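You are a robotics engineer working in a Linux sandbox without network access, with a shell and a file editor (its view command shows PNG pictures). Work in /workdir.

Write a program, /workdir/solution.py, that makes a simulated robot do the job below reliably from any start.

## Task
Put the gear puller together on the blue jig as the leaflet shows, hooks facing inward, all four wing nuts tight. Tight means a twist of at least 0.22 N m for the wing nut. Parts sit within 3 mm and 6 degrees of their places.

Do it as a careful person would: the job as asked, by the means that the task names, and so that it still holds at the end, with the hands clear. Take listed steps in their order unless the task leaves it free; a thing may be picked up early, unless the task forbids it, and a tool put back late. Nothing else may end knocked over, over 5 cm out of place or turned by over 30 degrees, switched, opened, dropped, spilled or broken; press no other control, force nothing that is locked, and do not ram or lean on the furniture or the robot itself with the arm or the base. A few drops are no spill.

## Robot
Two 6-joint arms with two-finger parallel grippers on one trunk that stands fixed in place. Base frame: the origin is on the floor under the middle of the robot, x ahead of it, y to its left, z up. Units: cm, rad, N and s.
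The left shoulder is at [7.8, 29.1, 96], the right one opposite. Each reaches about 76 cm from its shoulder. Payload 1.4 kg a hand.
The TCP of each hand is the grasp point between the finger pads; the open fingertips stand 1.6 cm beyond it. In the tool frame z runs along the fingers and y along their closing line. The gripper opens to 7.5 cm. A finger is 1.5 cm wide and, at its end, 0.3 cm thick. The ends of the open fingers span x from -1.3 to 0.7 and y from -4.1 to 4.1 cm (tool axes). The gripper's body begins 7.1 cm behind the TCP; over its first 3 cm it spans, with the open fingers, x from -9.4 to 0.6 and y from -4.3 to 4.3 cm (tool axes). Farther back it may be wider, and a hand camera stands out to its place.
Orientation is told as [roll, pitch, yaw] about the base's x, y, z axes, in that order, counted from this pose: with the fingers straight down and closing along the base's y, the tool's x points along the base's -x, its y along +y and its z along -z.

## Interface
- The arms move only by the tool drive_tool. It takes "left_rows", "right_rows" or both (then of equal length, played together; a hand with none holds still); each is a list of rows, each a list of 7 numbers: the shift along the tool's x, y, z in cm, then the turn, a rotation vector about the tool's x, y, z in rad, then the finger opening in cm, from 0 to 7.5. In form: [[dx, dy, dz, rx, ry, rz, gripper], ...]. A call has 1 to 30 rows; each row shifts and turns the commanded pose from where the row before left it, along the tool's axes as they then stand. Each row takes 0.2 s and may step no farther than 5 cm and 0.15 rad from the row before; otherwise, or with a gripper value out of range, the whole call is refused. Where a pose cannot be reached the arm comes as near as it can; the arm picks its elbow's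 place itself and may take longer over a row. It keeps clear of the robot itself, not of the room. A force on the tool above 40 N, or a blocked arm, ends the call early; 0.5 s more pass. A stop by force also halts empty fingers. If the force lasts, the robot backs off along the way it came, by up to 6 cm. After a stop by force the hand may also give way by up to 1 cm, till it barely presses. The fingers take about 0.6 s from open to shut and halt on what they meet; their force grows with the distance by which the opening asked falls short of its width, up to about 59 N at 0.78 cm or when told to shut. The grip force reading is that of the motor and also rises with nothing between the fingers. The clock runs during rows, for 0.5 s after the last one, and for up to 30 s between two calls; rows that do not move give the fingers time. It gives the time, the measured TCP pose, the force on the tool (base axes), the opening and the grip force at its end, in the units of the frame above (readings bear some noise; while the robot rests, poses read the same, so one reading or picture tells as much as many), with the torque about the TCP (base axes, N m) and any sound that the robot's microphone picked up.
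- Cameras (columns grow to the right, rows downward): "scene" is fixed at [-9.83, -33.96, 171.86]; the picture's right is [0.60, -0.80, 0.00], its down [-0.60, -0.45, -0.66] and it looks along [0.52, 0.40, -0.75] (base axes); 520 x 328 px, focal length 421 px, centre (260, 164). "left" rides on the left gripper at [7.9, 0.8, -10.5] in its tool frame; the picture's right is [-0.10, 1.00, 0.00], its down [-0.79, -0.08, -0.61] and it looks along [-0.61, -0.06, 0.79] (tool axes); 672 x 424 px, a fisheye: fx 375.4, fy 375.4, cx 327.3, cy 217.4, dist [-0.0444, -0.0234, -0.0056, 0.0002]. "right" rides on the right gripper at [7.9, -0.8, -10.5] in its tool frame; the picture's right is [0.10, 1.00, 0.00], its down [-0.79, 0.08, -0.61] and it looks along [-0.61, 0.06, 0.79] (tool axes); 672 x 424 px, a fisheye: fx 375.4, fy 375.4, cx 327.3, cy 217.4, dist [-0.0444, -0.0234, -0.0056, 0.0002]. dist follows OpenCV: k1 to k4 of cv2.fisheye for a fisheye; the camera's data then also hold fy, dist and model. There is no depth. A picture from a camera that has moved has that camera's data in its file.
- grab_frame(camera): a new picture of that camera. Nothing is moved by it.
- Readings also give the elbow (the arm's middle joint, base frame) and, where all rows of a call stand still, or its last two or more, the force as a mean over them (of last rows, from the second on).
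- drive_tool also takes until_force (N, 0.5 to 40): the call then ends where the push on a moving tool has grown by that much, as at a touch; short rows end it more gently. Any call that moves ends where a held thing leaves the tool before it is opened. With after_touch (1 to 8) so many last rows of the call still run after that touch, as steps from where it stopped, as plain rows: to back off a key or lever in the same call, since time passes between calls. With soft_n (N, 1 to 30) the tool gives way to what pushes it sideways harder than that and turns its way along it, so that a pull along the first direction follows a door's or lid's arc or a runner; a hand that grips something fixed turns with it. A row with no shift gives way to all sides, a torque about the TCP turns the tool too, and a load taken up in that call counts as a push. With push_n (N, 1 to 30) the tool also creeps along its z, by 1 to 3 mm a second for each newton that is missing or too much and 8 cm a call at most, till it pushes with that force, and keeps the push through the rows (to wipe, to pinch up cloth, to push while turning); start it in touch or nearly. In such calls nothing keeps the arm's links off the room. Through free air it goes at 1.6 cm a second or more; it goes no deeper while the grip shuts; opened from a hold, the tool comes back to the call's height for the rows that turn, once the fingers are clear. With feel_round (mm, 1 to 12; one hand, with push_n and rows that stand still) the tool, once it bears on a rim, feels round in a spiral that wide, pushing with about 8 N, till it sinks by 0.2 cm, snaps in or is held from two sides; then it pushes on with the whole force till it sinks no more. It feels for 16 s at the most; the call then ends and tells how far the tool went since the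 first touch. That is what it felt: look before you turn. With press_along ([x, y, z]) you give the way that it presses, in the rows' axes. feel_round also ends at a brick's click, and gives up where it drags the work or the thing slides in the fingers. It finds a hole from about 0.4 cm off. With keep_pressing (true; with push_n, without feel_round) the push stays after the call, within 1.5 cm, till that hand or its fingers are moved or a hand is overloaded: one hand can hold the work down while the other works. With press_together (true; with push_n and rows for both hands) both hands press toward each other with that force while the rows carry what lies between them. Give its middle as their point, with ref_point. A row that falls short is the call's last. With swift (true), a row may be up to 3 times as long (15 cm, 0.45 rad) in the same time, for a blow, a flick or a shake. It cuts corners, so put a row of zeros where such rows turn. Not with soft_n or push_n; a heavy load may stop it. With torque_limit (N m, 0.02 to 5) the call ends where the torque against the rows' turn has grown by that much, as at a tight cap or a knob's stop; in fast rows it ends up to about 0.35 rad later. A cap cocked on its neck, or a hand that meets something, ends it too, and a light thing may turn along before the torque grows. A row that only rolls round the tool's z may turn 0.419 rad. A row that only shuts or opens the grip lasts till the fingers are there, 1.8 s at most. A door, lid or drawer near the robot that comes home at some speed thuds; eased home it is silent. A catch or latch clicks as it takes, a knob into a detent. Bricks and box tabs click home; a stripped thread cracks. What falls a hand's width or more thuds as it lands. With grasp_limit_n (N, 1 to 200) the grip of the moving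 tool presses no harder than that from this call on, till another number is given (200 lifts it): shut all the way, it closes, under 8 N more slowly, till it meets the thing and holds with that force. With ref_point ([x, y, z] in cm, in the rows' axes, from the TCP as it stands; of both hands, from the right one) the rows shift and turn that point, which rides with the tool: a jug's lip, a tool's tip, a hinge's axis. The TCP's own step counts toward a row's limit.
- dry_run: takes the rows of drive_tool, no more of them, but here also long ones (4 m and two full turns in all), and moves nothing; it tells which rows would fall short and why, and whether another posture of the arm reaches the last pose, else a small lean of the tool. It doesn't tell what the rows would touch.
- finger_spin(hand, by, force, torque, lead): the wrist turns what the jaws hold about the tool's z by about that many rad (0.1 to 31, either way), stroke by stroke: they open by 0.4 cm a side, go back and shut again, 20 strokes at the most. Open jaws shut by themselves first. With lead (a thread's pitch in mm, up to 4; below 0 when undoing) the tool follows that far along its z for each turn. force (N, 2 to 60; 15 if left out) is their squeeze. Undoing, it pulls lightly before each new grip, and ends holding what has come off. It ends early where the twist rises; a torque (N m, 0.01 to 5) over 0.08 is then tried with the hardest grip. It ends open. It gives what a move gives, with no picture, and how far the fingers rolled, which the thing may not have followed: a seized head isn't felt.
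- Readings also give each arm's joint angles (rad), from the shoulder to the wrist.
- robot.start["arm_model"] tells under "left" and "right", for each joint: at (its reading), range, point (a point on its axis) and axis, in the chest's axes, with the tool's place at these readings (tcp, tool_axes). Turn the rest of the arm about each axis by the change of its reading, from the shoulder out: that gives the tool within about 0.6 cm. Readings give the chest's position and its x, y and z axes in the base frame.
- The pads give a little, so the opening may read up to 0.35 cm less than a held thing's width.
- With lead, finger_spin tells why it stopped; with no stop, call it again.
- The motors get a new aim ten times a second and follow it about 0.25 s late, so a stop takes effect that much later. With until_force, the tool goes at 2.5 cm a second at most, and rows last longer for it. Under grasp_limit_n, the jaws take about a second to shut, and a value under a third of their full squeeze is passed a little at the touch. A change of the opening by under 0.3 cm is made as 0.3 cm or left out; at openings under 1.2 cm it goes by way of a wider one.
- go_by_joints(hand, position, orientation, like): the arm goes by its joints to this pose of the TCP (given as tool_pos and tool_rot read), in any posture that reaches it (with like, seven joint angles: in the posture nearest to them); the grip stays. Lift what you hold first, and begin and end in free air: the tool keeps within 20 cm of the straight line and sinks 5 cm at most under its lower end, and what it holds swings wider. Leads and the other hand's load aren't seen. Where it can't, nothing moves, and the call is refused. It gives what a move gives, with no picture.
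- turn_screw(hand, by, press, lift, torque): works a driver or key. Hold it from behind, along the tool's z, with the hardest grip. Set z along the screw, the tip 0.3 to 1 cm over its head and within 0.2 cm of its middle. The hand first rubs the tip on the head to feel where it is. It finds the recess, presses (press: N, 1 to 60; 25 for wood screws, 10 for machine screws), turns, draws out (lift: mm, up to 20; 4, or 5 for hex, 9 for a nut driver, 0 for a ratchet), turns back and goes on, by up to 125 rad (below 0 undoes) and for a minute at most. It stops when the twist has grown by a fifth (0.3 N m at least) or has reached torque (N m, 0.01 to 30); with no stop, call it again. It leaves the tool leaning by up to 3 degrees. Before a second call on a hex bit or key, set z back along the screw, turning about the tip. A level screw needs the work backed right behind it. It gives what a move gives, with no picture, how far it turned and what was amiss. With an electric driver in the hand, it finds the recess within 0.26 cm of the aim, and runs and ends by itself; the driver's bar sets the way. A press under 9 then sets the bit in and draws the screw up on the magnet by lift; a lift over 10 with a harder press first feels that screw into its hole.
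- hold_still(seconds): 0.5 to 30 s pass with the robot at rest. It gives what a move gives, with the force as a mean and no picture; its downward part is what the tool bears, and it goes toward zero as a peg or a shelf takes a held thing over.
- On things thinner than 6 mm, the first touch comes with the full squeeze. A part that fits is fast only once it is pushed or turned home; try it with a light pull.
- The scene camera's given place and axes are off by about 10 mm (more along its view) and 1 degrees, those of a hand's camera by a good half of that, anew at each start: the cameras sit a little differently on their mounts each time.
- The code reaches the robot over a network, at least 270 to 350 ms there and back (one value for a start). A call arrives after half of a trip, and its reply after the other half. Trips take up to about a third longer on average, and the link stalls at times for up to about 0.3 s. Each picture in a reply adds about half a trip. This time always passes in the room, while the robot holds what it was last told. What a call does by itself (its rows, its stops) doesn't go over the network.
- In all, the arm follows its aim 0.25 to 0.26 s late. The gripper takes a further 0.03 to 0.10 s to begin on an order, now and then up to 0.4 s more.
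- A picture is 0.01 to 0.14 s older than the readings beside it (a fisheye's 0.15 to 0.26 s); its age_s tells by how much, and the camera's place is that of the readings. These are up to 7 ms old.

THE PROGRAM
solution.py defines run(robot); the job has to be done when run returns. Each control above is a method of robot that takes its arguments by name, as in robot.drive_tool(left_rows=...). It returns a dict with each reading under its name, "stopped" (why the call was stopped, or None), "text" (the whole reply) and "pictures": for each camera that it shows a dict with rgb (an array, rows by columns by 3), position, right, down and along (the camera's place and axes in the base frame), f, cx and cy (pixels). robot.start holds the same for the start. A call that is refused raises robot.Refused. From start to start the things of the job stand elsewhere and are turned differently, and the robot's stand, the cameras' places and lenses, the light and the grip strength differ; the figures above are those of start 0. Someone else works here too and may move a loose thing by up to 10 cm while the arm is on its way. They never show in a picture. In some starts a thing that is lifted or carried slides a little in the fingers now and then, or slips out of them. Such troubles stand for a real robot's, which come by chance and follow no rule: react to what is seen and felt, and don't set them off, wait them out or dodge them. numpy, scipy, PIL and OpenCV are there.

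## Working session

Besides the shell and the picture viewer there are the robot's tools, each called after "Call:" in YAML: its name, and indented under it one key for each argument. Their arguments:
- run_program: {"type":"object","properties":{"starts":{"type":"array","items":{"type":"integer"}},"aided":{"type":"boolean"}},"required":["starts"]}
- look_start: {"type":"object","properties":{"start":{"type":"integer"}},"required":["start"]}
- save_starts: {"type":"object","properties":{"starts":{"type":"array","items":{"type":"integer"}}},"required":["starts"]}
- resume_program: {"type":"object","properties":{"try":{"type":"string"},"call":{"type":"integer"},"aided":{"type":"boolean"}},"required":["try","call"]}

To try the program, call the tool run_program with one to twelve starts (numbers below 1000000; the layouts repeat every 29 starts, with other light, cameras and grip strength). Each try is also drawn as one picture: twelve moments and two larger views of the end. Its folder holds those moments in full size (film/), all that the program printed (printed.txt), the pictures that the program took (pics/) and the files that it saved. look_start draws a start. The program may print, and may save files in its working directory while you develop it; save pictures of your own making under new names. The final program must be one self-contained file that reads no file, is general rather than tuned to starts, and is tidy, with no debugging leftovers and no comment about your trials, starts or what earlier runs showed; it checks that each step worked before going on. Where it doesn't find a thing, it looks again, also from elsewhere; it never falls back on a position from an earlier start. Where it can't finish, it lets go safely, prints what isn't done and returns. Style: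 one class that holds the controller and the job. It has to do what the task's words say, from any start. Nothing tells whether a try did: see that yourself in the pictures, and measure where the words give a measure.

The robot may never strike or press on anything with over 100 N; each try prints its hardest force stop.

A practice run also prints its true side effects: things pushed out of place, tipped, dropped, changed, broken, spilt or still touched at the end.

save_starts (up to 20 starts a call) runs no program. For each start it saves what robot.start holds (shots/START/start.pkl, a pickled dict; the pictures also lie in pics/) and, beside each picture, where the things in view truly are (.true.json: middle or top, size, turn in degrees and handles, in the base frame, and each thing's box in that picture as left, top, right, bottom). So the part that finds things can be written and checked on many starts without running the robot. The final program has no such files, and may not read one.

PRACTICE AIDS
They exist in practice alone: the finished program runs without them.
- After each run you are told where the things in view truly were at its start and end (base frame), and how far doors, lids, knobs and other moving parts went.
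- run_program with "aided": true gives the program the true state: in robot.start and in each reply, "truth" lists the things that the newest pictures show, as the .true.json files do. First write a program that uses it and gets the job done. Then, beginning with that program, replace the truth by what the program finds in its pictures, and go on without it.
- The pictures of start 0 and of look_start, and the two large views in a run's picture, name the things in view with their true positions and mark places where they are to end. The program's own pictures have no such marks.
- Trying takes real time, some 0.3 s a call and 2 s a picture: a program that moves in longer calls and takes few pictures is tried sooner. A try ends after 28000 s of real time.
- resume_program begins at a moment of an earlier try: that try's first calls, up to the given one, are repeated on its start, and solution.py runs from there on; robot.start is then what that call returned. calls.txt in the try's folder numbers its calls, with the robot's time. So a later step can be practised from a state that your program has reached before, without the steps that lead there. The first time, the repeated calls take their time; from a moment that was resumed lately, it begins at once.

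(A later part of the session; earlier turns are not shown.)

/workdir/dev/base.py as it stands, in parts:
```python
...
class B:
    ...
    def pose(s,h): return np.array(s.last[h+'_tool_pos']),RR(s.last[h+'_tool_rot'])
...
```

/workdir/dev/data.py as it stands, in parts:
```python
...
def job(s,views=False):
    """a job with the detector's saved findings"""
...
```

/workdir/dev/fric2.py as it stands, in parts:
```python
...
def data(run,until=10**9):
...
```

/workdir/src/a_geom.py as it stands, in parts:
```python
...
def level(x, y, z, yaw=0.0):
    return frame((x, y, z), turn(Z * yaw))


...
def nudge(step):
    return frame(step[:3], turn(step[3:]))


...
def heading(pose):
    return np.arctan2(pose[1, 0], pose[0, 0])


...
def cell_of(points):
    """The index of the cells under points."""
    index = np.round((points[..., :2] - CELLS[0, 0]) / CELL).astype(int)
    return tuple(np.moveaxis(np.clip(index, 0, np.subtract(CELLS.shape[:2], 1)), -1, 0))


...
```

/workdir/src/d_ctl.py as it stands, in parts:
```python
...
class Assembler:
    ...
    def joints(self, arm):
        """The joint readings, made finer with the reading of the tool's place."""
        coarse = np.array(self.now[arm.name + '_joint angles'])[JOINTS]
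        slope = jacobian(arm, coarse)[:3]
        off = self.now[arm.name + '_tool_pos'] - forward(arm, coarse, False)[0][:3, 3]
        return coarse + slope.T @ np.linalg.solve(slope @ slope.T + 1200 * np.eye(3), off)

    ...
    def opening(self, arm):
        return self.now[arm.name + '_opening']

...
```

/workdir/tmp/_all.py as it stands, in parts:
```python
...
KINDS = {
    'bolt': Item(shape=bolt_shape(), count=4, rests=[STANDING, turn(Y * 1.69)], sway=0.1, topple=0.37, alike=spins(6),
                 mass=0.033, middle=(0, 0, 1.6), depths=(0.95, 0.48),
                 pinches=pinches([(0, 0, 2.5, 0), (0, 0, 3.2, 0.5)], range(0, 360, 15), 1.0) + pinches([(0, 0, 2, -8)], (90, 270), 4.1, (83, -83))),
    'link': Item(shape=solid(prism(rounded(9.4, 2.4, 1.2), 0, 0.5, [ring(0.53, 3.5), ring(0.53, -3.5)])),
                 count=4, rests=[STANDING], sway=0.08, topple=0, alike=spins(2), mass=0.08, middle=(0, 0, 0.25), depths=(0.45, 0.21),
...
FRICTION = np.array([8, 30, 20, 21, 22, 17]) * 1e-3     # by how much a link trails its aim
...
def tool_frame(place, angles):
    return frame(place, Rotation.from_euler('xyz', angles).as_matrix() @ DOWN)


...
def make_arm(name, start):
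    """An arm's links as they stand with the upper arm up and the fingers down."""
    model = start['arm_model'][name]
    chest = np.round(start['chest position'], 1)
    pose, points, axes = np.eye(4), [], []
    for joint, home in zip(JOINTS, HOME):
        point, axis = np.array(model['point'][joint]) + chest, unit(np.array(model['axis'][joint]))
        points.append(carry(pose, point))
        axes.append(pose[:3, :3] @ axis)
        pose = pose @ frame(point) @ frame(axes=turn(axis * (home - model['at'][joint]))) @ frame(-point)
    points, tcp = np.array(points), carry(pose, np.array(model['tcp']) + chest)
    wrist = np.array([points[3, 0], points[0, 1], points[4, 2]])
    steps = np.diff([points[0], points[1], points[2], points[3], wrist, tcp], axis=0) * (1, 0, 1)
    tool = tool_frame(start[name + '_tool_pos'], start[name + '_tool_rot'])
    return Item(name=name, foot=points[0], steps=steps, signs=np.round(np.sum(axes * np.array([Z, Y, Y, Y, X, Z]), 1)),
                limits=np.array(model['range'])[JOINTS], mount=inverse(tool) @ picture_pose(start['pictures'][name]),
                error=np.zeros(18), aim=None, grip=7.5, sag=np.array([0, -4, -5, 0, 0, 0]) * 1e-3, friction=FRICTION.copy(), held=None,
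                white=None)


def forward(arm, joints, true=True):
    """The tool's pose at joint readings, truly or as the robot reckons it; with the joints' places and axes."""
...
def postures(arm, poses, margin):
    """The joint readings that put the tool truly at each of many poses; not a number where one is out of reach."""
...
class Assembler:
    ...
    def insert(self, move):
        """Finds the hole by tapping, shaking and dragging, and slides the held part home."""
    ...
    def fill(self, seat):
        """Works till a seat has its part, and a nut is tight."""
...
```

```bash
cd /workdir; cat src/h_place.py
```

```text
    # ------------------------------------------------------------ placing

    def miss(self, arm, goal):
        """How far the held part is from a pose: shift and turn in the base's axes."""
        pose = self.tool(arm) @ arm.held.grip
        return np.r_[pose[:3, 3] - goal[:3, 3], rotvec(pose[:3, :3] @ goal[:3, :3].T)]

    def bearing(self, arm, joints, point, push):
        """The aim at which a point on the tool bears down with a force, but for friction."""
        return self.slack(arm, joints) - jacobian(arm, joints, point)[2] * push / 100 / STIFFNESS

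    def tap(self, arm, pose, push=3.0, lift=0.25):
        """Lifts the held part a little, aims it with the wrist and lowers it onto a pose with the shoulder."""
        stance, shoulder, used = self.stance(arm), np.eye(6)[1], [1, 3, 4, 5]
        slope = jacobian(arm, stance, pose[:3, 3])
        step = np.zeros(6)
        step[used] = np.linalg.solve(slope[[0, 1, 2, 5]][:, used], -self.miss(arm, pose)[[0, 1, 2, 5]])
        friction, rest = self.friction(arm, stance), self.slack(arm, stance + step)
        pull = friction * np.clip(step / 0.002, -1, 1) * (0, 0, 0, 1, 1, 1)
        raised = rest + shoulder * (lift / slope[2, 1] - friction[1])
        down = self.bearing(arm, stance + step, pose[:3, 3], push) + shoulder * friction[1]
        self.drive(arm, [raised - step * (1 - shoulder)] * 2 + [raised + pull] * 2
                   + [(rest + shoulder * friction[1] + down + pull) / 2, down, down])

    def shake(self, arm, count, width=0.02):
        """Offsets of the aim that circle the wrist just beyond its friction, and end in the middle."""
        angles = np.arange(count) * np.pi / 3
        ways = np.c_[np.zeros((count, 3)), np.cos(angles), np.sin(angles), np.sin(0.75 * angles)]
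        return np.vstack([ways * (arm.friction + width), np.zeros(6)])

    def drag(self, move, goal):
        """Sets the held bolt or washer down aslant beside its goal, drags it till its low edge catches, and levels it."""
        arm, part, rows = move.arm, move.part, 12
        bolt, cloud, forward_way = part.kind == 'bolt', self.surroundings(), unit(np.cross(self.tool(arm)[:3, 1], Z))
        options = []
        for way in [goal[:3, :3] @ unit(np.r_[corner, 0]) for corner in hexagon(1)] if bolt else [spin[:3, :3] @ forward_way for spin in spins(4)]:
            pose = frame(goal[:3, 3] + Z * move.seat.drop + 0.22 * way, turn(np.cross(Z, way) * (-0.14 if bolt else 0.2)) @ goal[:3, :3])
            tool = pose @ inverse(part.grip)
            if self.clearance(tool, cloud, part.width, part.width) > 0.1:
                options.append((self.strain(arm, tool[None])[0] - abs(way @ forward_way) + self.chance.normal(0, 0.3), way, pose, tool))
        cost, way, pose, tool = min(options, key=lambda option: option[0], default=[np.inf] * 4)
        if cost > 7:
            return
        self.line(arm, frame(0.45 * Z) @ tool)
        self.reach(arm, frame(0.4 * Z) @ tool, 0.12, 0.2, 0.02, 2, part.grip[:3, 3])
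        self.tap(arm, pose)
        self.note('aslant', self.miss(arm, goal))
        stance = self.stance(arm)
        slope = jacobian(arm, stance, pose[:3, 3])
        step = np.linalg.solve(slope, np.r_[-0.4 * way, 0, 0, 0])
        shares = np.minimum(np.arange(1, rows + 2) / (rows - 2), 1)
        self.press_through(arm, [stance + step * share for share in shares], [-2.5 * way * share - 5 * Z for share in shares], slope)
        self.note('dragged', self.miss(arm, goal))
        here, stops = self.tool(arm) @ part.grip, []
        for k in range(1, rows + 2):
            share, spin = min(k / 6, 1), 0.1 * np.sin((k - 5) * np.pi / 3.5) * (bolt and 5 < k <= rows)
            axes = turn(Z * spin) @ turn(rotvec(goal[:3, :3] @ here[:3, :3].T) * share) @ here[:3, :3]
            stops.append(solve(arm, frame(here[:3, 3] - Z * 0.2 * share, axes) @ inverse(part.grip), 0.0))
        if all(stop is not None for stop in stops):
            self.press_through(arm, stops, [-1.5 * way * (k < 5) - 4 * Z for k in range(rows + 1)], slope)
        self.note('levelled', self.miss(arm, goal))

    def press_through(self, arm, stops, forces, slope):
        """Pulls the joints through stances, shaking gently and pressing with forces at the point whose slope is given."""
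        ways = np.clip((np.array(stops) - [self.stance(arm), *stops[:-1]]) / 0.0005, -1, 1)
        ways[:, 1] = 1
        aims = [self.slack(arm, stop) + self.friction(arm, stop) * way + slope[:3].T @ force / 100 / STIFFNESS
                for stop, way, force in zip(stops, ways, forces)]
        self.drive(arm, aims + 0.7 * self.shake(arm, len(stops) - 1, 0))

    def sink(self, arm, depth, push=4.0, width=0.015):
        """Slides the held part straight down, shaking it so that it doesn't jam."""
        tool, stance = self.tool(arm), self.stance(arm)
        count = int(np.clip(depth / 0.25, 6, 18))
        stops = [solve(arm, frame(-Z * depth * min((k + 1) / (count - 2), 1)) @ tool, 0.0) for k in range(count + 1)]
        if any(stop is None for stop in stops):
            raise Failed('a pose is out of reach')
        point = (tool @ arm.held.grip)[:3, 3]
        pull = self.friction(arm, stance) * np.sign(stops[-1] - stance) * (0, 1, 1, 0, 0, 0)
        self.drive(arm, [self.bearing(arm, stop, point, push) + pull for stop in stops] + self.shake(arm, count, width))

    def suit_grip(self, move):
        """Picks the way round and the height to let go at that suit the part as it sits in the fingers."""
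        arm, part, drop, cloud = move.arm, move.part, move.seat.drop, self.surroundings()
        shorts = [drop] if part.kind == 'nut' else np.arange(move.short, min(drop - 0.3, 0.75) + 0.01, 0.1)
        for grip in sorted((part.grip @ alike for alike in KINDS[part.kind].alike), key=lambda grip: -np.trace((move.tool @ grip)[:3, :3])):
            tool = move.pose @ inverse(grip)
            if tool[2, 2] < -0.5 and all(solve(arm, frame(Z * rise) @ tool, 0.02) is not None for rise in (shorts[0], drop + 0.8)):
                for short in shorts:
                    if self.clearance(frame(Z * short) @ tool, cloud, move.width, move.width + 0.7) > -0.1:
                        part.grip, move.short, move.tool = grip, short, inverse(grip)
                        return
        raise Failed(f'a {part.kind} sits wrongly in the fingers')

    def line_up(self, move):
        """Brings the held part just over where it first touches, going by a view of it and the jig together; gives its goal."""
        arm, part, drop = move.arm, move.part, move.seat.drop
        self.line(arm, frame(Z * (drop + 0.8)) @ move.pose @ inverse(part.grip))
        view = self.look(arm)
        self.held_fit(view, part)
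        self.suit_grip(move)
        goal = self.register(view) @ move.pose
        self.reach(arm, frame(Z * (drop + 0.35)) @ goal @ inverse(part.grip), 0.15, 0.2, 0.017, 3, part.grip[:3, 3])
        self.note('aimed', self.miss(arm, goal))
        return goal

    def entered(self, move, goal):
        """Whether the held part has sunk in below where it first touches."""
        miss = self.miss(move.arm, goal)
        return miss[2] < move.seat.drop - 0.35 and np.linalg.norm(miss[:2]) < 0.6

    def slide_home(self, move, goal):
        """Slides a part that has entered down to where it is let go; a long one may bear a little early, with one end."""
        long, left = move.seat.drop > 1.5, self.miss(move.arm, goal)[2] - move.short
        for _ in range(4):
            if left < 0.2:
                break
            self.sink(move.arm, left)
            self.note('sunk', self.miss(move.arm, goal))
            before, left = left, self.miss(move.arm, goal)[2] - move.short
            if before - left < 0.1 and left < 0.7:
                break
        return left < 0.7 if long else left < 0.35 and self.seated([self.look(move.arm)], move.part, move.seat, move.short + max(left, 0))

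    def insert(self, move):
        """Finds the hole by tapping, shaking and dragging, and slides the held part home."""
        arm = move.arm
        for attempt in range(10):
            goal = self.line_up(move)
            for again in range(1 if move.part.kind in ('bolt', 'washer') else 3):
                aim = frame(np.r_[self.chance.normal(0, min(0.02 * (attempt + again), 0.1), 2), 0]) @ goal
                self.tap(arm, frame(Z * move.seat.drop) @ aim)
                self.note('tap', self.miss(arm, goal))
                if not self.entered(move, goal):
                    self.drive(arm, arm.aim + self.shake(arm, 9))
                    self.note('shaken', self.miss(arm, goal))
                if not self.entered(move, goal) and move.part.kind in ('bolt', 'washer'):
                    self.drag(move, aim)
                if self.entered(move, goal):
                    if self.slide_home(move, goal):
                        return
                    break
            self.lift(arm, max(move.seat.drop + 0.5 - self.miss(arm, goal)[2], 0.3), pace=0.6, learn=False)
        raise Failed(f'a {move.part.kind} would not go into its place')

    def release(self, arm, opening, lift=3.0):
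        part, arm.held = arm.held, None
        part.pose = self.tool(arm) @ part.grip
        self.set_grip(arm, opening)
        self.lift(arm, lift, learn=False)

    def seat_fit(self, views, part, seat, short=0.0):
        """The best fit of a part on its seat, or a little short of it, unless one where it hangs higher is clearly better."""
        home, others = self.jig.pose @ seat.pose, self.others(views[0], part)
        start = frame(Z * short) @ home
        best = settle(views, part.shape, start, start, np.array([0.04, 0.04, 0.06 + 0.3 * short, 0.02, 0.02, 0.02]), others, (4, 3, 3, 2.5))
        starts = [frame(Z * rise) @ home for rise in np.arange(0.3, seat.drop + 0.25, 0.3)]
        if part.kind == 'washer':
            starts += [home @ frame(Z * (seat.drop - 0.2), turn((*axis, 0))) for axis in [*ring(0.45, corners=6), *ring(0.85, corners=8)]]
        fits = [settle(views, part.shape, start, start, np.array([0.1, 0.1, 0.15, 0.08, 0.08, 0.03]), others, (4, 3, 3, 2.5)) for start in starts]
        self.note('seat', part.kind, best.match, gap(home, best.pose), 'else', *[(round(fit.match, 2), gap(home, fit.pose).round(2)) for fit in [max(fits, key=lambda fit: fit.match)]])
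        best = max(best, *fits, key=lambda fit: fit.match + 0.07 * (fit is best))
        if part.kind == 'washer':
            face = carry(best.pose, np.c_[ring(0.85), np.full(28, 0.22)])
            yellow = yellowness(np.vstack([sample(colours(view), pixels_of(view, face)) for view in views]))
            best.match *= np.mean(yellow > 0.2) > 0.3
        return best

    def seated(self, views, part, seat, short=0.0):
        """Whether views show a part down on its seat, or no more than a little short of it."""
        for view in views:
            self.register(view)
        if part.kind == 'nut':
            return self.nut_fit(views, part, seat).match > 0.45
        fit, home = self.seat_fit(views, part, seat, short), self.jig.pose @ seat.pose
        rise = np.clip(fit.pose[2, 3] - home[2, 3], 0, short)
        return fit.match > 0.5 and likeness(part.kind, fit.pose, frame(Z * rise) @ home) < 0.3 + 0.01 * part.shape.radius

    def book(self, part, seat):
        """Notes that a part is on its seat.  Those that sit snugly serve from now on as landmarks."""
        part.seat, seat.part = seat, part
        if part.kind != 'nut':
            part.pose = self.jig.pose @ seat.pose
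        if part.kind not in ('nut', 'jaw'):
            self.landmark = solid(*self.landmark.prisms, *[placed(piece, seat.pose) for piece in part.shape.prisms])

    def mount(self, move):
        """Puts the held part on its seat."""
        arm, part = move.arm, move.part
        self.suit_grip(move)
        self.hover(arm, [frame(Z * (move.seat.drop + rise)) @ move.pose @ inverse(part.grip) for rise in (3, 2, 1.2)])
        move.arrived = True
        if part.kind == 'nut':
            return self.start_nut(move)
        self.insert(move)
        self.release(arm, part.width + 0.85)
        if not self.seated([self.look(arm)], part, move.seat):
            raise Failed(f'a {part.kind} is not on its seat')
        self.book(part, move.seat)

    def set_down(self, arm, pose):
        """Lays the held part down, and lets go once it bears on the ground."""
        part = arm.held
        tool = pose @ inverse(part.grip)
        tool = frame(Z * max(0.05 - self.box_gap(hand_points(tool, part.width + 1), HAND[:, 3]), 0)) @ tool
        self.hover(arm, [frame(Z * rise) @ tool for rise in (3, 1.5)])
        self.touch_down(arm, tool)
        self.release(arm, part.width + 1.2, 4)
        self.lay(part)

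    def confirm(self, part):
        """Checks that a part lies as it was laid down, and else looks for it."""
        with suppress(Failed):
            if not KINDS[part.kind].topple:
                part.sway = KINDS[part.kind].sway * (part.kind == 'yoke')
                return self.relocate(self.look(self.active), part)
        self.seek(part, [middle_of(part)])

    def put_aside(self, arm):
        """Lays the held part down on the nearest free place that the arm reaches with it."""
        part, options = arm.held, []
        here, cloud = self.tool(arm) @ part.grip, self.surroundings()
        for yaw in np.arange(-3, 4) * 0.4:
            poses, tight = self.rests(part, turn(Z * yaw) @ here[:3, :3])
            costs = tight + self.strain(arm, poses @ inverse(part.grip)) + 0.1 * np.linalg.norm(poses[:, :3, 3] - here[:3, 3], axis=1)
            options += [(cost, pose) for cost, pose in zip(costs, poses) if np.isfinite(cost)]
        for _, pose in sorted(options, key=lambda option: option[0])[:200]:
            if self.clearance(frame(0.6 * Z) @ pose @ inverse(part.grip), cloud, part.width, part.width + 1.2) > 0.25:
                return self.set_down(arm, pose)
        raise Failed('no free place was found')
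```

```bash
cd /workdir; cat src/i_nut.py src/j_main.py src/z_run.py; cat dev/aid.py
```

```text
    # ------------------------------------------------------------ screwing

    def twist(self, arm, angle, push=2.0, step=0.14, **options):
        """Turns the held nut clockwise about the upright through its middle, bearing down on it."""
        tool, stance = self.tool(arm), self.stance(arm)
        middle, count = (tool @ arm.held.grip)[:3, 3], int(abs(angle) / step) + 1
        stops = [solve(arm, level(*middle - Z * PITCH * part / (2 * np.pi), -part) @ frame(-middle) @ tool, 0.01)
                 for part in angle * np.arange(1, count + 1) / count]
        stops = list(takewhile(lambda stop: stop is not None, stops))
        if not stops:
            return True
        ways = np.clip(np.diff(stops, axis=0, prepend=[stance]) / 0.003, -1, 1)
        ways[:, 1] = np.maximum(ways[:, 1], 0) + 0.3 * np.minimum(ways[:, 1], 0)
        aims = [self.bearing(arm, stop, middle, push) + self.friction(arm, stop) * way for stop, way in zip(stops, ways)]
        return self.drive(arm, aims + aims[-1:], **options)

    def wobble(self, arm):
        """How far the held nut follows a light push to either side."""
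        rest, places = self.slack(arm, self.stance(arm)), []
        for side in (1, -1):
            self.drive(arm, [rest + np.eye(6)[4] * side * (arm.friction + 0.03)] * 2)
            places.append((self.tool(arm) @ arm.held.grip)[:3, 3])
        return np.linalg.norm(places[1] - places[0])

    def start_nut(self, move):
        """Sets the held nut on its bolt and turns it till the thread has taken."""
        arm, nut, drop = move.arm, move.part, move.seat.drop
        for attempt in range(6):
            goal = self.line_up(move)
            for _ in range(4):
                self.tap(arm, frame(Z * drop) @ goal)
                self.note('tap', self.miss(arm, goal))
                if np.linalg.norm(self.miss(arm, goal)[:2]) < 0.1:
                    break
            self.book(nut, move.seat)
            self.twist(arm, np.pi, 4)
            self.note('twisted', self.miss(arm, goal))
            wobble = self.wobble(arm)
            self.note('wobble', wobble)
            if wobble < 0.5:
                return self.release(arm, move.width + 1.3, OVER_WINGS)
            nut.seat = move.seat.part = None
            self.lift(arm, 1)
            self.hover(arm, [frame(Z * (drop + rise)) @ move.pose @ inverse(nut.grip) for rise in (2, 1.2)])
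        raise Failed('a nut would not take to its thread')

    def nut_fit(self, views, nut, seat):
        """Fits a nut on its bolt to views: it can only be turned and stand higher or lower."""
        home, others, fits = self.jig.pose @ seat.pose, self.others(views[0], nut), []
        yaw, rise = heading(nut.pose) - heading(home), np.clip(nut.pose[2, 3] - home[2, 3], 0, seat.drop)
        for starts in ([(yaw, rise), (yaw + 0.2, rise), (yaw - 0.2, rise)], product(np.arange(12) * NOTCH, (0.1, 0.45, 0.8))):
            for start in (home @ level(0, 0, rise, yaw) for yaw, rise in starts):
                fits.append(settle(views, nut.shape, start, start, np.array([0.04, 0.04, 0.2, 0.01, 0.01, 0.15]), others))
            fit = max(fits, key=lambda fit: fit.match)
            if fit.match > 0.55:
                break
        self.note('nut', fit.match, gap(home, fit.pose), 'off', gap(nut.pose, fit.pose))
        nut.pose = fit.pose
        return fit

    def find_nut(self, nut):
        """Looks at the nut under the hand.  Gives how high it stands over its seat."""
        view = self.look(self.active)
        slip, fit = self.register(view), self.nut_fit([view], nut, nut.seat)
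        if fit.match < 0.35:
            raise Failed('a nut is not on its bolt')
        nut.pose = slip @ fit.pose
        return fit.pose[2, 3] - (self.jig.pose @ nut.seat.pose)[2, 3]

    def swing(self, arm, nut, goal, opening):
        """Takes the open fingers over a nut's wings and down to a grip on it."""
        middle, tool, above = nut.pose[:3, 3], self.tool(arm), frame(Z * OVER_WINGS) @ goal
        if self.active is not arm or np.linalg.norm(tool[:3, 3] - above[:3, 3]) > 3:
            self.hover(arm, [frame(Z) @ above, above], opening)
        else:
            rolled = (self.stance(arm)[5] - postures(arm, goal, -1)[5]) * -arm.signs[5]
            angle = rolled + wrap(np.arctan2(*goal[1::-1, 1]) - np.arctan2(*tool[1::-1, 1]) - rolled)
            count = int(abs(angle) / 0.27) + 1
            self.line(arm, *[level(*middle, -angle * k / count) @ frame(-middle) @ above for k in range(count)[::-1]], grips=opening)
        self.reach(arm, above, 0.3, 0.8, 0.07, 2)
        self.line(arm, goal)
        miss = self.reach(arm, goal, 0.2, 0.17, 0.04)
        self.note('swung', miss, gap(goal, self.tool(arm)))
        if miss > 3:
            raise Failed('the fingers did not get round a nut')

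    def torque(self, arm):
        """The reading of the clockwise twist, which holds some of the wrist's friction."""
        return self.now[arm.name + '_moment'][2]

    def pull_up(self, arm, idle):
        """Turns a nut that has begun to bind on in small steps.  Gives the greatest twist that it took, over that of running free."""
        twist = self.torque(arm) - idle
        with suppress(Failed):
            for _ in range(6):
                if twist < TIGHT + 0.08:
                    self.twist(arm, 0.09, step=0.03)
                    self.note('proof', self.now[arm.name + '_moment'], idle)
                    twist = max(twist, self.torque(arm) - idle)
        return twist

    def tighten(self, nut):
        """Runs a nut down its bolt, stroke by stroke, and pulls it tight."""
        grips, idle = grips_of('nut'), 0.1
        poses, costs, free = self.turning(nut, nut.seat, 0.05)
        worth = free - 0.8 * (costs + grips.costs)
        side = np.argmax(np.maximum(worth.max(2), -20).mean(0) + [arm is self.active for arm in self.arms])
        arm, free, worth, onward = self.arms[side], free[:, side], worth[:, side], worth[:, side].max(1)
        for stroke in range(60):
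            if stroke % 3 == 0:
                self.anchor(self.active, self.active.aim)
            rise = self.find_nut(nut)
            notch = np.argmin([abs(wrap(heading(pose) - heading(nut.pose))) for pose in poses])
            goals = level(*nut.pose[:3, 3], heading(nut.pose)) @ grips.tools
            options = [(worth[notch, k] - free[notch, k] + steps + max(onward[(notch + steps) % len(poses)], -20), k, steps)
                       for k in np.flatnonzero(np.isfinite(worth[notch])) for steps in range(1, free[notch, k] + 1)
                       if all(solve(arm, frame(Z * lift) @ goals[k], 0.04) is not None for lift in (0, OVER_WINGS))]
            if not options:
                raise Failed('no grip on a nut was found')
            _, k, steps = max(options)
            self.note('stroke', stroke, arm.name, steps, grips.widths[k], grips.costs[k], np.degrees(np.arcsin(-goals[k][2, 0])))
            self.swing(arm, nut, goals[k], grips.widths[k] + 1.3)
            self.shut(arm, nut, grips.widths[k], 35 if grips.widths[k] < 3 else 200)
            freely = self.twist(arm, steps * NOTCH, step=0.14 if rise > 0.2 else 0.09, torque_limit=0.3)
            self.note('twisted', freely, self.now[arm.name + '_moment'], self.miss(arm, nut.pose))
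            if rise > 0.2:
                idle = np.clip((idle + self.torque(arm)) / 2, 0.1, 0.25)
            tight = not (freely and self.torque(arm) < idle + 0.12) and self.pull_up(arm, idle) > TIGHT
            self.release(arm, grips.widths[k] + 1.3, OVER_WINGS)
            if tight and self.find_nut(nut) < 0.2:
                nut.seat.tight = True
                return self.lift(arm, 2)
        raise Failed('a nut did not get tight')

    # ------------------------------------------------------------ the job

    def free_hand(self):
        """Empties the working hand safely and lifts it clear.  Gives the place over which it let go."""
        arm = self.active
        for _ in range(3):
            if arm.held is not None and arm.held.seat is None and self.opening(arm) > 0.1:
                arm.held.width = self.opening(arm)
                with suppress(Failed):
                    self.lift(arm, max(PLATE + 8 - self.tool(arm)[2, 3], 1), pace=0.8)
                    self.put_aside(arm)
        tool, arm.held = self.tool(arm), None
        with suppress(Failed):
            self.set_grip(arm, np.clip(self.opening(arm) + 0.8, 1.5, 7.5))
            self.lift(arm, max(PLATE + 9 - tool[2, 3], 0.5))
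        return np.r_[carry(tool, Z)[:2], PLATE]

    def recover(self, part, seat=None):
        """After a mishap, frees the hand and finds the part again; first of all on its seat, if it may be there."""
        holds = self.active.held is part and part.seat is None and self.opening(self.active) > 0.1
        places = [self.free_hand(), middle_of(part)]
        if holds:
            return self.confirm(part)
        if seat is not None:
            part.seat = seat.part = None
            views = self.inspect((self.jig.pose @ seat.pose)[:3, 3])
            if views and self.seated(views, part, seat):
                return self.book(part, seat)
            if views and part.kind != 'nut' and (fit := self.seat_fit(views, part, seat)).match > 0.55:
                part.pose, part.sway = fit.pose, KINDS[part.kind].sway
                return
        self.seek(part, places[:1 + (np.linalg.norm(places[0] - places[1]) > 10)])

    def advance(self, seat):
        """Makes the next move toward filling a seat."""
        move = self.next_move(seat)
        arm, part, start = move.arm, move.part, move.part.pose
        self.note('=== move', seat.kind, part.kind, move.arm.name, bool(move.seat), move.cost, part.pose[:3, 3].round(1).tolist(),
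                  np.degrees(np.arcsin(-(part.pose @ move.tool)[2, 0])), move.width, self.now['time_s'])
        try:
            if not self.take(move):
                return
            if move.seat:
                return self.mount(move)
            self.set_down(arm, move.pose)
            self.confirm(part)
        except Failed as trouble:
            self.note('!! trouble', trouble)
            self.setbacks += [(arm, start @ move.tool), (arm, move.pose @ move.tool)]
            self.recover(part, move.seat if move.arrived else None)

    def fill(self, seat):
        """Works till a seat has its part, and a nut is tight."""
        self.setbacks, surveys, begun = [], 0, self.now['time_s']
        while self.now['time_s'] < begun + 1500:
            try:
                if seat.part is None:
                    self.advance(seat)
                elif seat.kind == 'nut' and not seat.tight:
                    self.tighten(seat.part)
                else:
                    return
            except Failed as trouble:
                self.note('!! trouble', trouble)
                if seat.part is not None:
                    self.setbacks.append((self.active, self.tool(self.active)))
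                    self.recover(seat.part, seat)
                elif (surveys := surveys + 1) < 3:
                    self.parts = [part for part in self.parts if part.seat is not None]
                    self.search()
                else:
                    raise
        raise Failed(f'a {seat.kind} could not be put in its place')

    def work(self):
        try:
            self.get_ready()
            for seat in self.seats:
                self.fill(seat)
        except Failed as trouble:
            undone = [seat.kind for seat in self.seats if seat.part is None or seat.kind == 'nut' and not seat.tight]
            print(f'Not finished, because {trouble}. Still to be fitted: {", ".join(undone)}.')
            if self.active:
                self.free_hand()
        with suppress(Failed):
            self.park(self.active)


def run(robot):
    Assembler(robot).work()

def dump(j,name):
    """the job's state, for resume_program"""
    idx=lambda L,x: None if x is None else next(k for k,y in enumerate(L) if y is x)
    d=dict(arms=[{k:v for k,v in vars(a).items() if k!='held'} for a in j.arms],held=[idx(j.parts,a.held) for a in j.arms],active=idx(j.arms,j.active),
      fixtures=[f.pose for f in j.fixtures],boxes=j.boxes,stand=j.stand,leaflet=j.leaflet,top=j.top,heights=None if j.heights is None else j.heights.astype(np.float32),
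      parts=[{**{k:v for k,v in vars(p).items() if k!='shape'},'seat':idx(j.seats,p.seat)} for p in j.parts],tight=[s.tight for s in j.seats],n=j.robot.n)
    pickle.dump(d,open(f'state_{name}.pkl','wb')); say('STATE',name,j.robot.n)
def load(robot,path,cls=None):
    d=pickle.load(open(path,'rb')); j=(cls or Dev).__new__(cls or Dev)
    j.robot=Spy(robot); j.robot.n=d['n']; j.now=robot.start; j.log=[]; j.t0=time.time()
    j.arms=[Item(**a,held=None) for a in d['arms']]; j.active=None if d['active'] is None else j.arms[d['active']]
    j.jig=Item(kind='jig',shape=jig_shape(),pose=d['fixtures'][0]); j.seats=seats(); j.sightings=[]
    for k in ('boxes','stand','leaflet','top','heights'): setattr(j,k,d[k])
    j.fixtures=[j.jig]+[Item(kind=k,shape=s,pose=p) for (k,s),p in zip(BOARDS.items(),d['fixtures'][1:])]
    j.parts=[Item(**p,shape=KINDS[p['kind']].shape) for p in d['parts']]
    for p in j.parts:
        if p.seat is not None: p.seat=j.seats[p.seat]; p.seat.part=p
    for s,t in zip(j.seats,d['tight']): s.tight=t
    for a,h in zip(j.arms,d['held']): a.held=None if h is None else j.parts[h]
    return j
_load=load
def load(robot,path,cls=None):
    j=_load(robot,path,cls); j.landmark,j.setbacks,j.chance=j.jig.shape,[],np.random.default_rng(0)
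    stand=Assembler(Item(start=pickle.load(open('/workdir/shots/0/start.pkl','rb')))).stand; j.boxes=stand+j.boxes[len(j.stand):]; j.stand=stand
    for seat in j.seats:
        if seat.part: j.book(seat.part,seat)
    return j
```

```bash
cd /workdir; cat dev/plansim.py dev/det.py dev/lib.py dev/data.py dev/wash.py | head -150; ls runs | tail -30; df -h . | tail -1; free -m
```

```text
exec(open('/workdir/dev/data.py').read())
import os
FULL=os.environ.get('FULL')
def sim(s):
    j=job(s); t=time.time(); out=[]
    pass
    for seat in j.seats:
        for n in range(7):
            try: m=j.next_move(seat)
            except Failed as e:
                out.append(f'FAIL[{seat.kind}{seat.pose[0,3]:.0f}]')
                for p in j.parts:
                    if j.suits(p,seat):
                        g=grips_of(p.kind); T=p.pose@g.tools; st=np.array([j.strain(a,T) for a in j.arms]); hc=j.hold_costs(p,[p.pose],2,1.2)
                        out.append(f"<{p.pose[:3,3].round(1)} up{p.pose[2,2]:.2f} yaw{np.degrees(heading(p.pose)):.0f} reach{np.isfinite(st).sum(1)} ok{np.isfinite(hc).sum((0,2))} seat{np.isfinite(j.seat_goals(p,seat)[1]).sum((0,2))}>")
                p=next((p for p in j.parts if j.suits(p,seat)),None)
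                if p: p.seat=seat; p.pose=j.jig.pose@seat.pose
                seat.part=p or 1; break
            T=m.pose@m.tool; p=m.part
            tag=f"{p.kind[0]}{'' if m.seat else '~'}{m.arm.name[0].upper()}{np.degrees(np.arcsin(-T[2,0])):.0f}"+(f"/{np.degrees(np.arcsin(T[2,1])):.0f}" if abs(T[2,1])>.1 else '')+('H' if m.width==.7 else 'T' if m.width>4 else '')+('^' if p.pose[2,2]<.5 and p.kind!='jaw' else '')+(f"({m.cost:.0f})" if m.cost>5 else '')
            out.append(tag); p.pose=m.pose
            if KINDS[p.kind].topple and p.pose[2,2]>.5: p.pose=level(*p.pose[:2,3],j.heights[cell_of(p.pose[:3,3])],heading(p.pose)) if not m.seat else p.pose
            if m.seat: p.seat=seat; seat.part=p; break
        else: out.append('LOOP')
    print(s,j.jig.pose[:2,3].round(0),f'{time.time()-t:.0f}s',' '.join(o for o in out if FULL or '(' in o or '<' in o or 'FAIL' in o or '~' in o),flush=True)
if __name__=='__main__':
    t=time.time(); print({k:len(grips_of(k).costs) for k in KINDS},time.time()-t)
    for s in sys.argv[1:]: sim(int(s))
exec(open('/workdir/dev/data.py').read())
def mosaic(j,V,sc=0.125):
    c=j.jig.pose[:3,3]
    xs,ys=np.arange(c[0]+32,c[0]-28,-sc),np.arange(c[1]+56,c[1]-62,-sc)
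    cells=np.stack(np.meshgrid(xs,ys,[75.0],indexing='ij'),-1)[:,:,0]
    im=np.zeros(cells.shape,np.uint8); best=np.full(cells.shape[:2],1e9)
    for v in V:
        at=pixels_of(v,cells); d=np.linalg.norm(cells-v.pose[:3,3],axis=-1)+1e9*(sample(v.usable,at,cv2.INTER_NEAREST)==0)
        d=np.linalg.norm((cells-v.pose[:3,3])[...,:2],axis=-1)+d*0.3
        m=d<best; im[m]=(255*(sample(v.raw,at)[m]/255)**0.75)[:,::-1]; best[m]=d[m]
    px=lambda p:np.round(np.c_[(ys[0]-p[:,1])/sc,(xs[0]-p[:,0])/sc]).astype(int)
    for t in j.fixtures+j.parts:
        col={'bolt':(0,255,0),'nut':(255,0,255),'jaw':(0,255,255),'yoke':(255,255,0)}.get(t.kind,(255,255,255))
        for pr in t.shape.prisms[:1 if t in j.fixtures else 9]:
            cv2.polylines(im,[cv2.convexHull(px(carry(t.pose,pr.corners)).astype(np.int32))],True,col,1)
    b,h=j.boxes[-4]; cv2.polylines(im,[px(carry(b,[(-h[0],-h[1],-13),(-h[0],h[1],-13)])).astype(np.int32)],False,(0,0,255),1)
    return im
NAMES={'link bolt':'bolt','wing nut':'nut','puller link':'link','brass washer':'washer','puller jaw':'jaw','puller yoke':'yoke'}
def run(s,verbose=False):
    j,V,T=survey(s); t=time.time(); notes=[]
    j.note=lambda *a:notes.append(' '.join(map(str,a)))
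    for v in V[4:20]:
        f=j.jig_fit(v,0.3)
        if f: j.sightings.append(Item(arm=v.arm,joints=v.joints,camera=inverse(f.pose)@v.pose,doubt=f.doubt+np.diag(np.repeat([0.06,0.002],3)**2)))
    j.sharpen(V); j.chart(V); t1=time.time(); j.find_parts(V); t2=time.time()
    out=f'{s}: t {t1-t:.0f}+{t2-t1:.0f} n{len(j.sightings)} '+notes[0]+' missing '+str({k:j.missing(k) for k in KINDS if j.missing(k)})
    for tr in T:
        k=NAMES.get(tr['name'])
        if k:
            ds=[(np.linalg.norm((carry(p.pose,(p.shape.cloud.min(0)+p.shape.cloud.max(0))/2)-tr['centre'])*(1,1,3)),p) for p in j.parts if p.kind==k]
            d,p=min(ds,key=lambda x:x[0],default=(99,None))
            tilt=p and np.degrees(np.arccos(p.pose[2,2]))
            if d>4.5 or abs(tilt-tr['tilt'])>8: out+=f"\n   ?? {k} {tr['centre']} t{tr['tilt']} d={d:.1f} tilt={tilt}"
    out+='\n   '+' '.join(f"{k}:"+','.join('%.2f'%p.merit for p in j.parts if p.kind==k) for k in KINDS)
    print(out,flush=True)
    if verbose: print('\n'.join(n for n in notes if n.startswith('ident')))
    cv2.imwrite(f'/workdir/tmp/det{s}.png',mosaic(j,V))
    pickle.dump(dict(errors=[a.error for a in j.arms],fixtures=[f.pose for f in j.fixtures],parts=[(p.kind,p.pose,p.sway) for p in j.parts],boxes=j.boxes,top=j.top,heights=j.heights),open(f'/workdir/tmp/det{s}.pkl','wb'))
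    return j,V
if __name__=='__main__':
    cv2.setNumThreads(1)
    for s in sys.argv[1:]: run(int(s),len(sys.argv)<4)
import sys,glob,pickle,time
for f in sorted(glob.glob('/workdir/src/[a-y]_*.py')): _src=globals().get('_src','')+open(f).read()
open('/workdir/tmp/_all.py','w').write(_src); exec(compile(_src,'/workdir/tmp/_all.py','exec')); del _src
sys.path.insert(0,'/workdir/dev')
from mont import mont
np.set_printoptions(precision=3,suppress=True,linewidth=200)
def draw(view,things,others=(),s=2,img=None,col=(0,255,0)):
    im=cv2.resize(np.clip(view.raw[:,:,::-1] if hasattr(view,'raw') else view.rgb[:,:,::-1],0,255).astype(np.uint8),None,fx=s,fy=s,interpolation=cv2.INTER_CUBIC) if img is None else img
    for shape,pose in things:
      for u in pixels_of(view,carry(pose,shape.points[outline(view,shape,pose,others)])):
        x,y=np.round((u+0.5)*s-0.5).astype(int); im[y,x]=col
        if s>=3: im[y:y+2,x:x+2]=col
    return im
def crop(view,im,p,w,h,s):
    u=pixels_of(view,p); x=int(np.clip(u[0]-w/2,0,672-w));y=int(np.clip(u[1]-h/2,0,424-h))
    return cv2.rotate(im[y*s:(y+h)*s,x*s:(x+w)*s],cv2.ROTATE_180)
def loadrun(run):
    d=pickle.load(open(glob.glob(f'/workdir/runs/{run}/log.pkl')[0],'rb'))
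    d['pics']=[e for e in d['log'] if e['kind']=='pic']
    return d
def rgb(e): return cv2.imdecode(e['pic']['rgb'],1)
def viewof(e,pose=None):
    p=dict(e['pic']);p['rgb']=rgb(e); v=make_view(p,e['pose'] if pose is None else pose); v.raw=p['rgb']; v.opening=e['op']; v.joints=e['q']; return v
exec(open('/workdir/dev/lib.py').read())
RUNS={int(r.split('start')[1]):r.split('/')[-1] for r in sorted(glob.glob('/workdir/runs/02[345]_*'))}
def survey(s):
    run=RUNS[s]; d=loadrun(run); j=Assembler(Item(start=d['start'])); A={a.name:a for a in j.arms}
    (j.arms[0].error,j.arms[1].error),j.jig.pose=pickle.load(open(f'/workdir/runs/{run}/cal.pkl','rb'))
    j.note=lambda *a:None
    views=[];T={}
    for e in d['pics']:
        p=dict(e['pic']);p['rgb']=rgb(e); v=j.view_of(A[e['h']],p,e['q'],e['op']); v.raw=p['rgb']; v.tag=e.get('tag'); views.append(v)
        for t in e['truth'] or (): T[(t['name'],tuple(np.round(np.array(t['centre'])/1.0)))]=t
    return j,views,list(T.values())
def job(s,views=False):
    """a job with the detector's saved findings"""
    if views: j,V,T=survey(s)
    else: j=Assembler(Item(start=pickle.load(open(f'/workdir/shots/{s}/start.pkl','rb')))) if 0 else Assembler(Item(start=loadrun(RUNS[s])['start'])); V=None
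    d=pickle.load(open(f'/workdir/tmp/det{s}.pkl','rb')); j.note=lambda *a:None
    for a,e in zip(j.arms,d['errors']): a.error=e
    j.jig.pose=d['fixtures'][0]; j.fixtures[1:]=[Item(kind=k,shape=sh,pose=p) for (k,sh),p in zip(BOARDS.items(),d['fixtures'][1:])]
    j.parts=[Item(kind=k,shape=KINDS[k].shape,pose=p,sway=w,grip=None,seat=None,merit=0.6) for k,p,w in d['parts']]
    j.boxes,j.top,j.heights=j.stand+d['boxes'][-4:],d['top'],d['heights']; j.leaflet=d['boxes'][-4][0]
    for v in V or (): v.pose,v.tool=j.camera(v.arm,v.joints),tool_at(v.arm,v.joints)
    return (j,V) if views else j
exec(open('/workdir/dev/lib.py').read())
ims=[];tags=[]
for run in ('029_start29','029_start48','029_start53'):
    D=loadrun(run); seen={}
    for e in D['pics']:
        for t in e['truth'] or ():
            if t['name']=='brass washer' and t['centre'][2]<75.4:
                c=np.array(t['centre']); d=np.linalg.norm(e['pose'][:3,3]-c); key=tuple(np.round(c))
                if d<38 and seen.get(key,0)<6 and e['n']>seen.get((key,1),0)+12:
                    v=viewof(e); u=pixels_of(v,c)
                    if 40<u[0]<630 and 40<u[1]<384:
                        seen[key]=seen.get(key,0)+1; seen[key,1]=e['n']; x,y=np.round(u).astype(int)
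                        ims.append(cv2.resize(v.raw[y-38:y+38,x-38:x+38,::-1],None,fx=3,fy=3,interpolation=cv2.INTER_CUBIC)); tags.append(f"{run[-2:]} #{e['n']} d{d:.0f} z{c[2]}")
    print(run,{k:v for k,v in seen.items() if len(k)==3})
mont(ims,'/workdir/tmp/a.png',6,1,tags)
025_start25
025_start26
025_start27
025_start28
026_start21
027_start0
027_start13
027_start22
027_start8
028_start13
028_start21
028_start22
029_start29
029_start32
029_start33
029_start37
029_start42
029_start48
029_start51
029_start53
030_start29
030_start42
030_start48
030_start51
030_start53
031_start29
031_start42
031_start48
031_start51
031_start53
/dev/vda        252G  5.9G   76G   8% /
               total        used        free      shared  buff/cache   available
Mem:            3984         351        3584          13         292        3632
Swap:              0           0           0
```

```bash
cd /workdir; cat > dev/fake.py <<'EOF'
"""ideal-kinematics stand-in robot; vision is stubbed: catches python errors in the motion code"""
exec(open('/workdir/dev/data.py').read())
import traceback
class Refused(Exception): pass
class Fake:
    Refused=Refused
    def __init__(s,j):
        s.j=j; s.start=j.now; s.state={k:v for k,v in j.now.items() if k not in('pictures','arm_model')}; s.n=0; s.cmd={}; s.rng=np.random.default_rng(1); s.q={}; s.rows=0; s.turned=0
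        for a in j.arms: s.q[a.name]=j.joints(a); s.cmd[a.name]=forward(a,s.q[a.name],False)[0]
    def arm(s,n): return s.j.arms[n=='right']
    def follow(s,a):
        e=a.error; a.error=np.zeros(18); aim=postures(a,s.cmd[a.name],-0.1); a.error=e
        if np.isnan(aim[0]): print('   fake: out of reach',s.n); return
        aim=aim-a.sag; q=s.q[a.name]; s.q[a.name]=np.clip(q,aim-FRICTION,aim+FRICTION)
    def reply(s,a):
        q=s.q[a.name]; T=forward(a,q,False)[0]; s.n+=1
        s.state=dict(s.state); s.state.update({a.name+'_joint angles':np.insert(q,2,0).round(3),a.name+'_tool_pos':T[:3,3].round(2),'stopped':None,'text':''})
        s.state['time_s']+=1; return s.state
    def go_by_joints(s,hand,position,orientation,like):
        a=s.arm(hand); s.cmd[hand]=tool_frame(position,orientation); s.follow(a); return s.reply(a)
    def drive_tool(s,left_rows=None,right_rows=None,**k):
        h='left' if left_rows else 'right'; a=s.arm(h); rows=left_rows or right_rows; assert 1<=len(rows)<=30
        for r in rows:
            assert np.linalg.norm(r[:3])<=5 and np.linalg.norm(r[3:6])<=0.15 and 0<=r[6]<=7.5,r
            s.cmd[h]=s.cmd[h]@nudge(np.array(r[:6])); s.follow(a); s.state['time_s']+=0.2; s.rows+=1
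        s.state[h+'_opening']=r[6] if r[6]>0 else s.width
        if 'torque_limit' in k: s.turned+=1
        s.state[h+'_moment']=[0,0,0.08 if s.turned<3 else 0.6]
        return s.reply(a)
def sim(n):
    j=job(n); r=j.robot=Fake(j); log=[]; j.note=lambda *a:(log.append(a), print('  ',r.n,*a) if str(a[0]).startswith('!!') else 0)
    j.look=lambda arm:None; j.relocate=lambda *a:None; j.held_fit=lambda *a:None; j.register=lambda v:np.eye(4); j.seated=lambda *a:True
    j.inspect=lambda *a:[None]; j.wobble=lambda arm:0.1
    def seek(part,places):
        if KINDS[part.kind].topple and part.pose[2,2]>.5: part.pose=level(*part.pose[:2,3],j.heights[cell_of(part.pose[:3,3])],heading(part.pose))
    j.seek=seek
    def find_nut(nut):
        H=j.jig.pose@nut.seat.pose; nut.pose=level(*H[:3,3]+Z*0.3*max(3-r.turned,0),heading(nut.pose)); return 0.3*max(3-r.turned,0)
    j.find_nut=find_nut
    shut=j.shut
    def shut2(arm,part,width,force): r.width=width; return shut(arm,part,width,force)
    j.shut=shut2
    ent=j.entered; j.entered=lambda *a: r.rng.random()<0.3
    t=time.time()
    for seat in j.seats:
        r.turned=0; n0=r.n
        try: j.fill(seat)
        except Exception: traceback.print_exc(); return
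    print(n,'ok calls',r.n,'rows',r.rows,'cpu',round(time.time()-t))
for n in sys.argv[1:]: sim(int(n))
EOF
(timeout 500 python3 dev/fake.py 0 13 > tmp/f1.txt 2>&1 &) ; timeout 500 python3 dev/fake.py 8 22 2>&1 | tail -40; sleep 5; tail -40 tmp/f1.txt
```

```text
   156 !! trouble a bolt would not go into its place
   282 !! trouble a bolt would not go into its place
   1052 !! trouble the fingers did not get round a nut
   1059 !! trouble the fingers did not get round a nut
   1066 !! trouble the fingers did not get round a nut
   1073 !! trouble the fingers did not get round a nut
8 ok calls 1147 rows 6832 cpu 57
Traceback (most recent call last):
  File "/workdir/dev/fake.py", line 50, in <module>
    for n in sys.argv[1:]: sim(int(n))
                           ~~~^^^^^^^^
  File "/workdir/dev/fake.py", line 31, in sim
    j=job(n); r=j.robot=Fake(j); log=[]; j.note=lambda *a:(log.append(a), print('  ',r.n,*a) if str(a[0]).startswith('!!') else 0)
  File "<string>", line 15, in job
KeyError: 22
```

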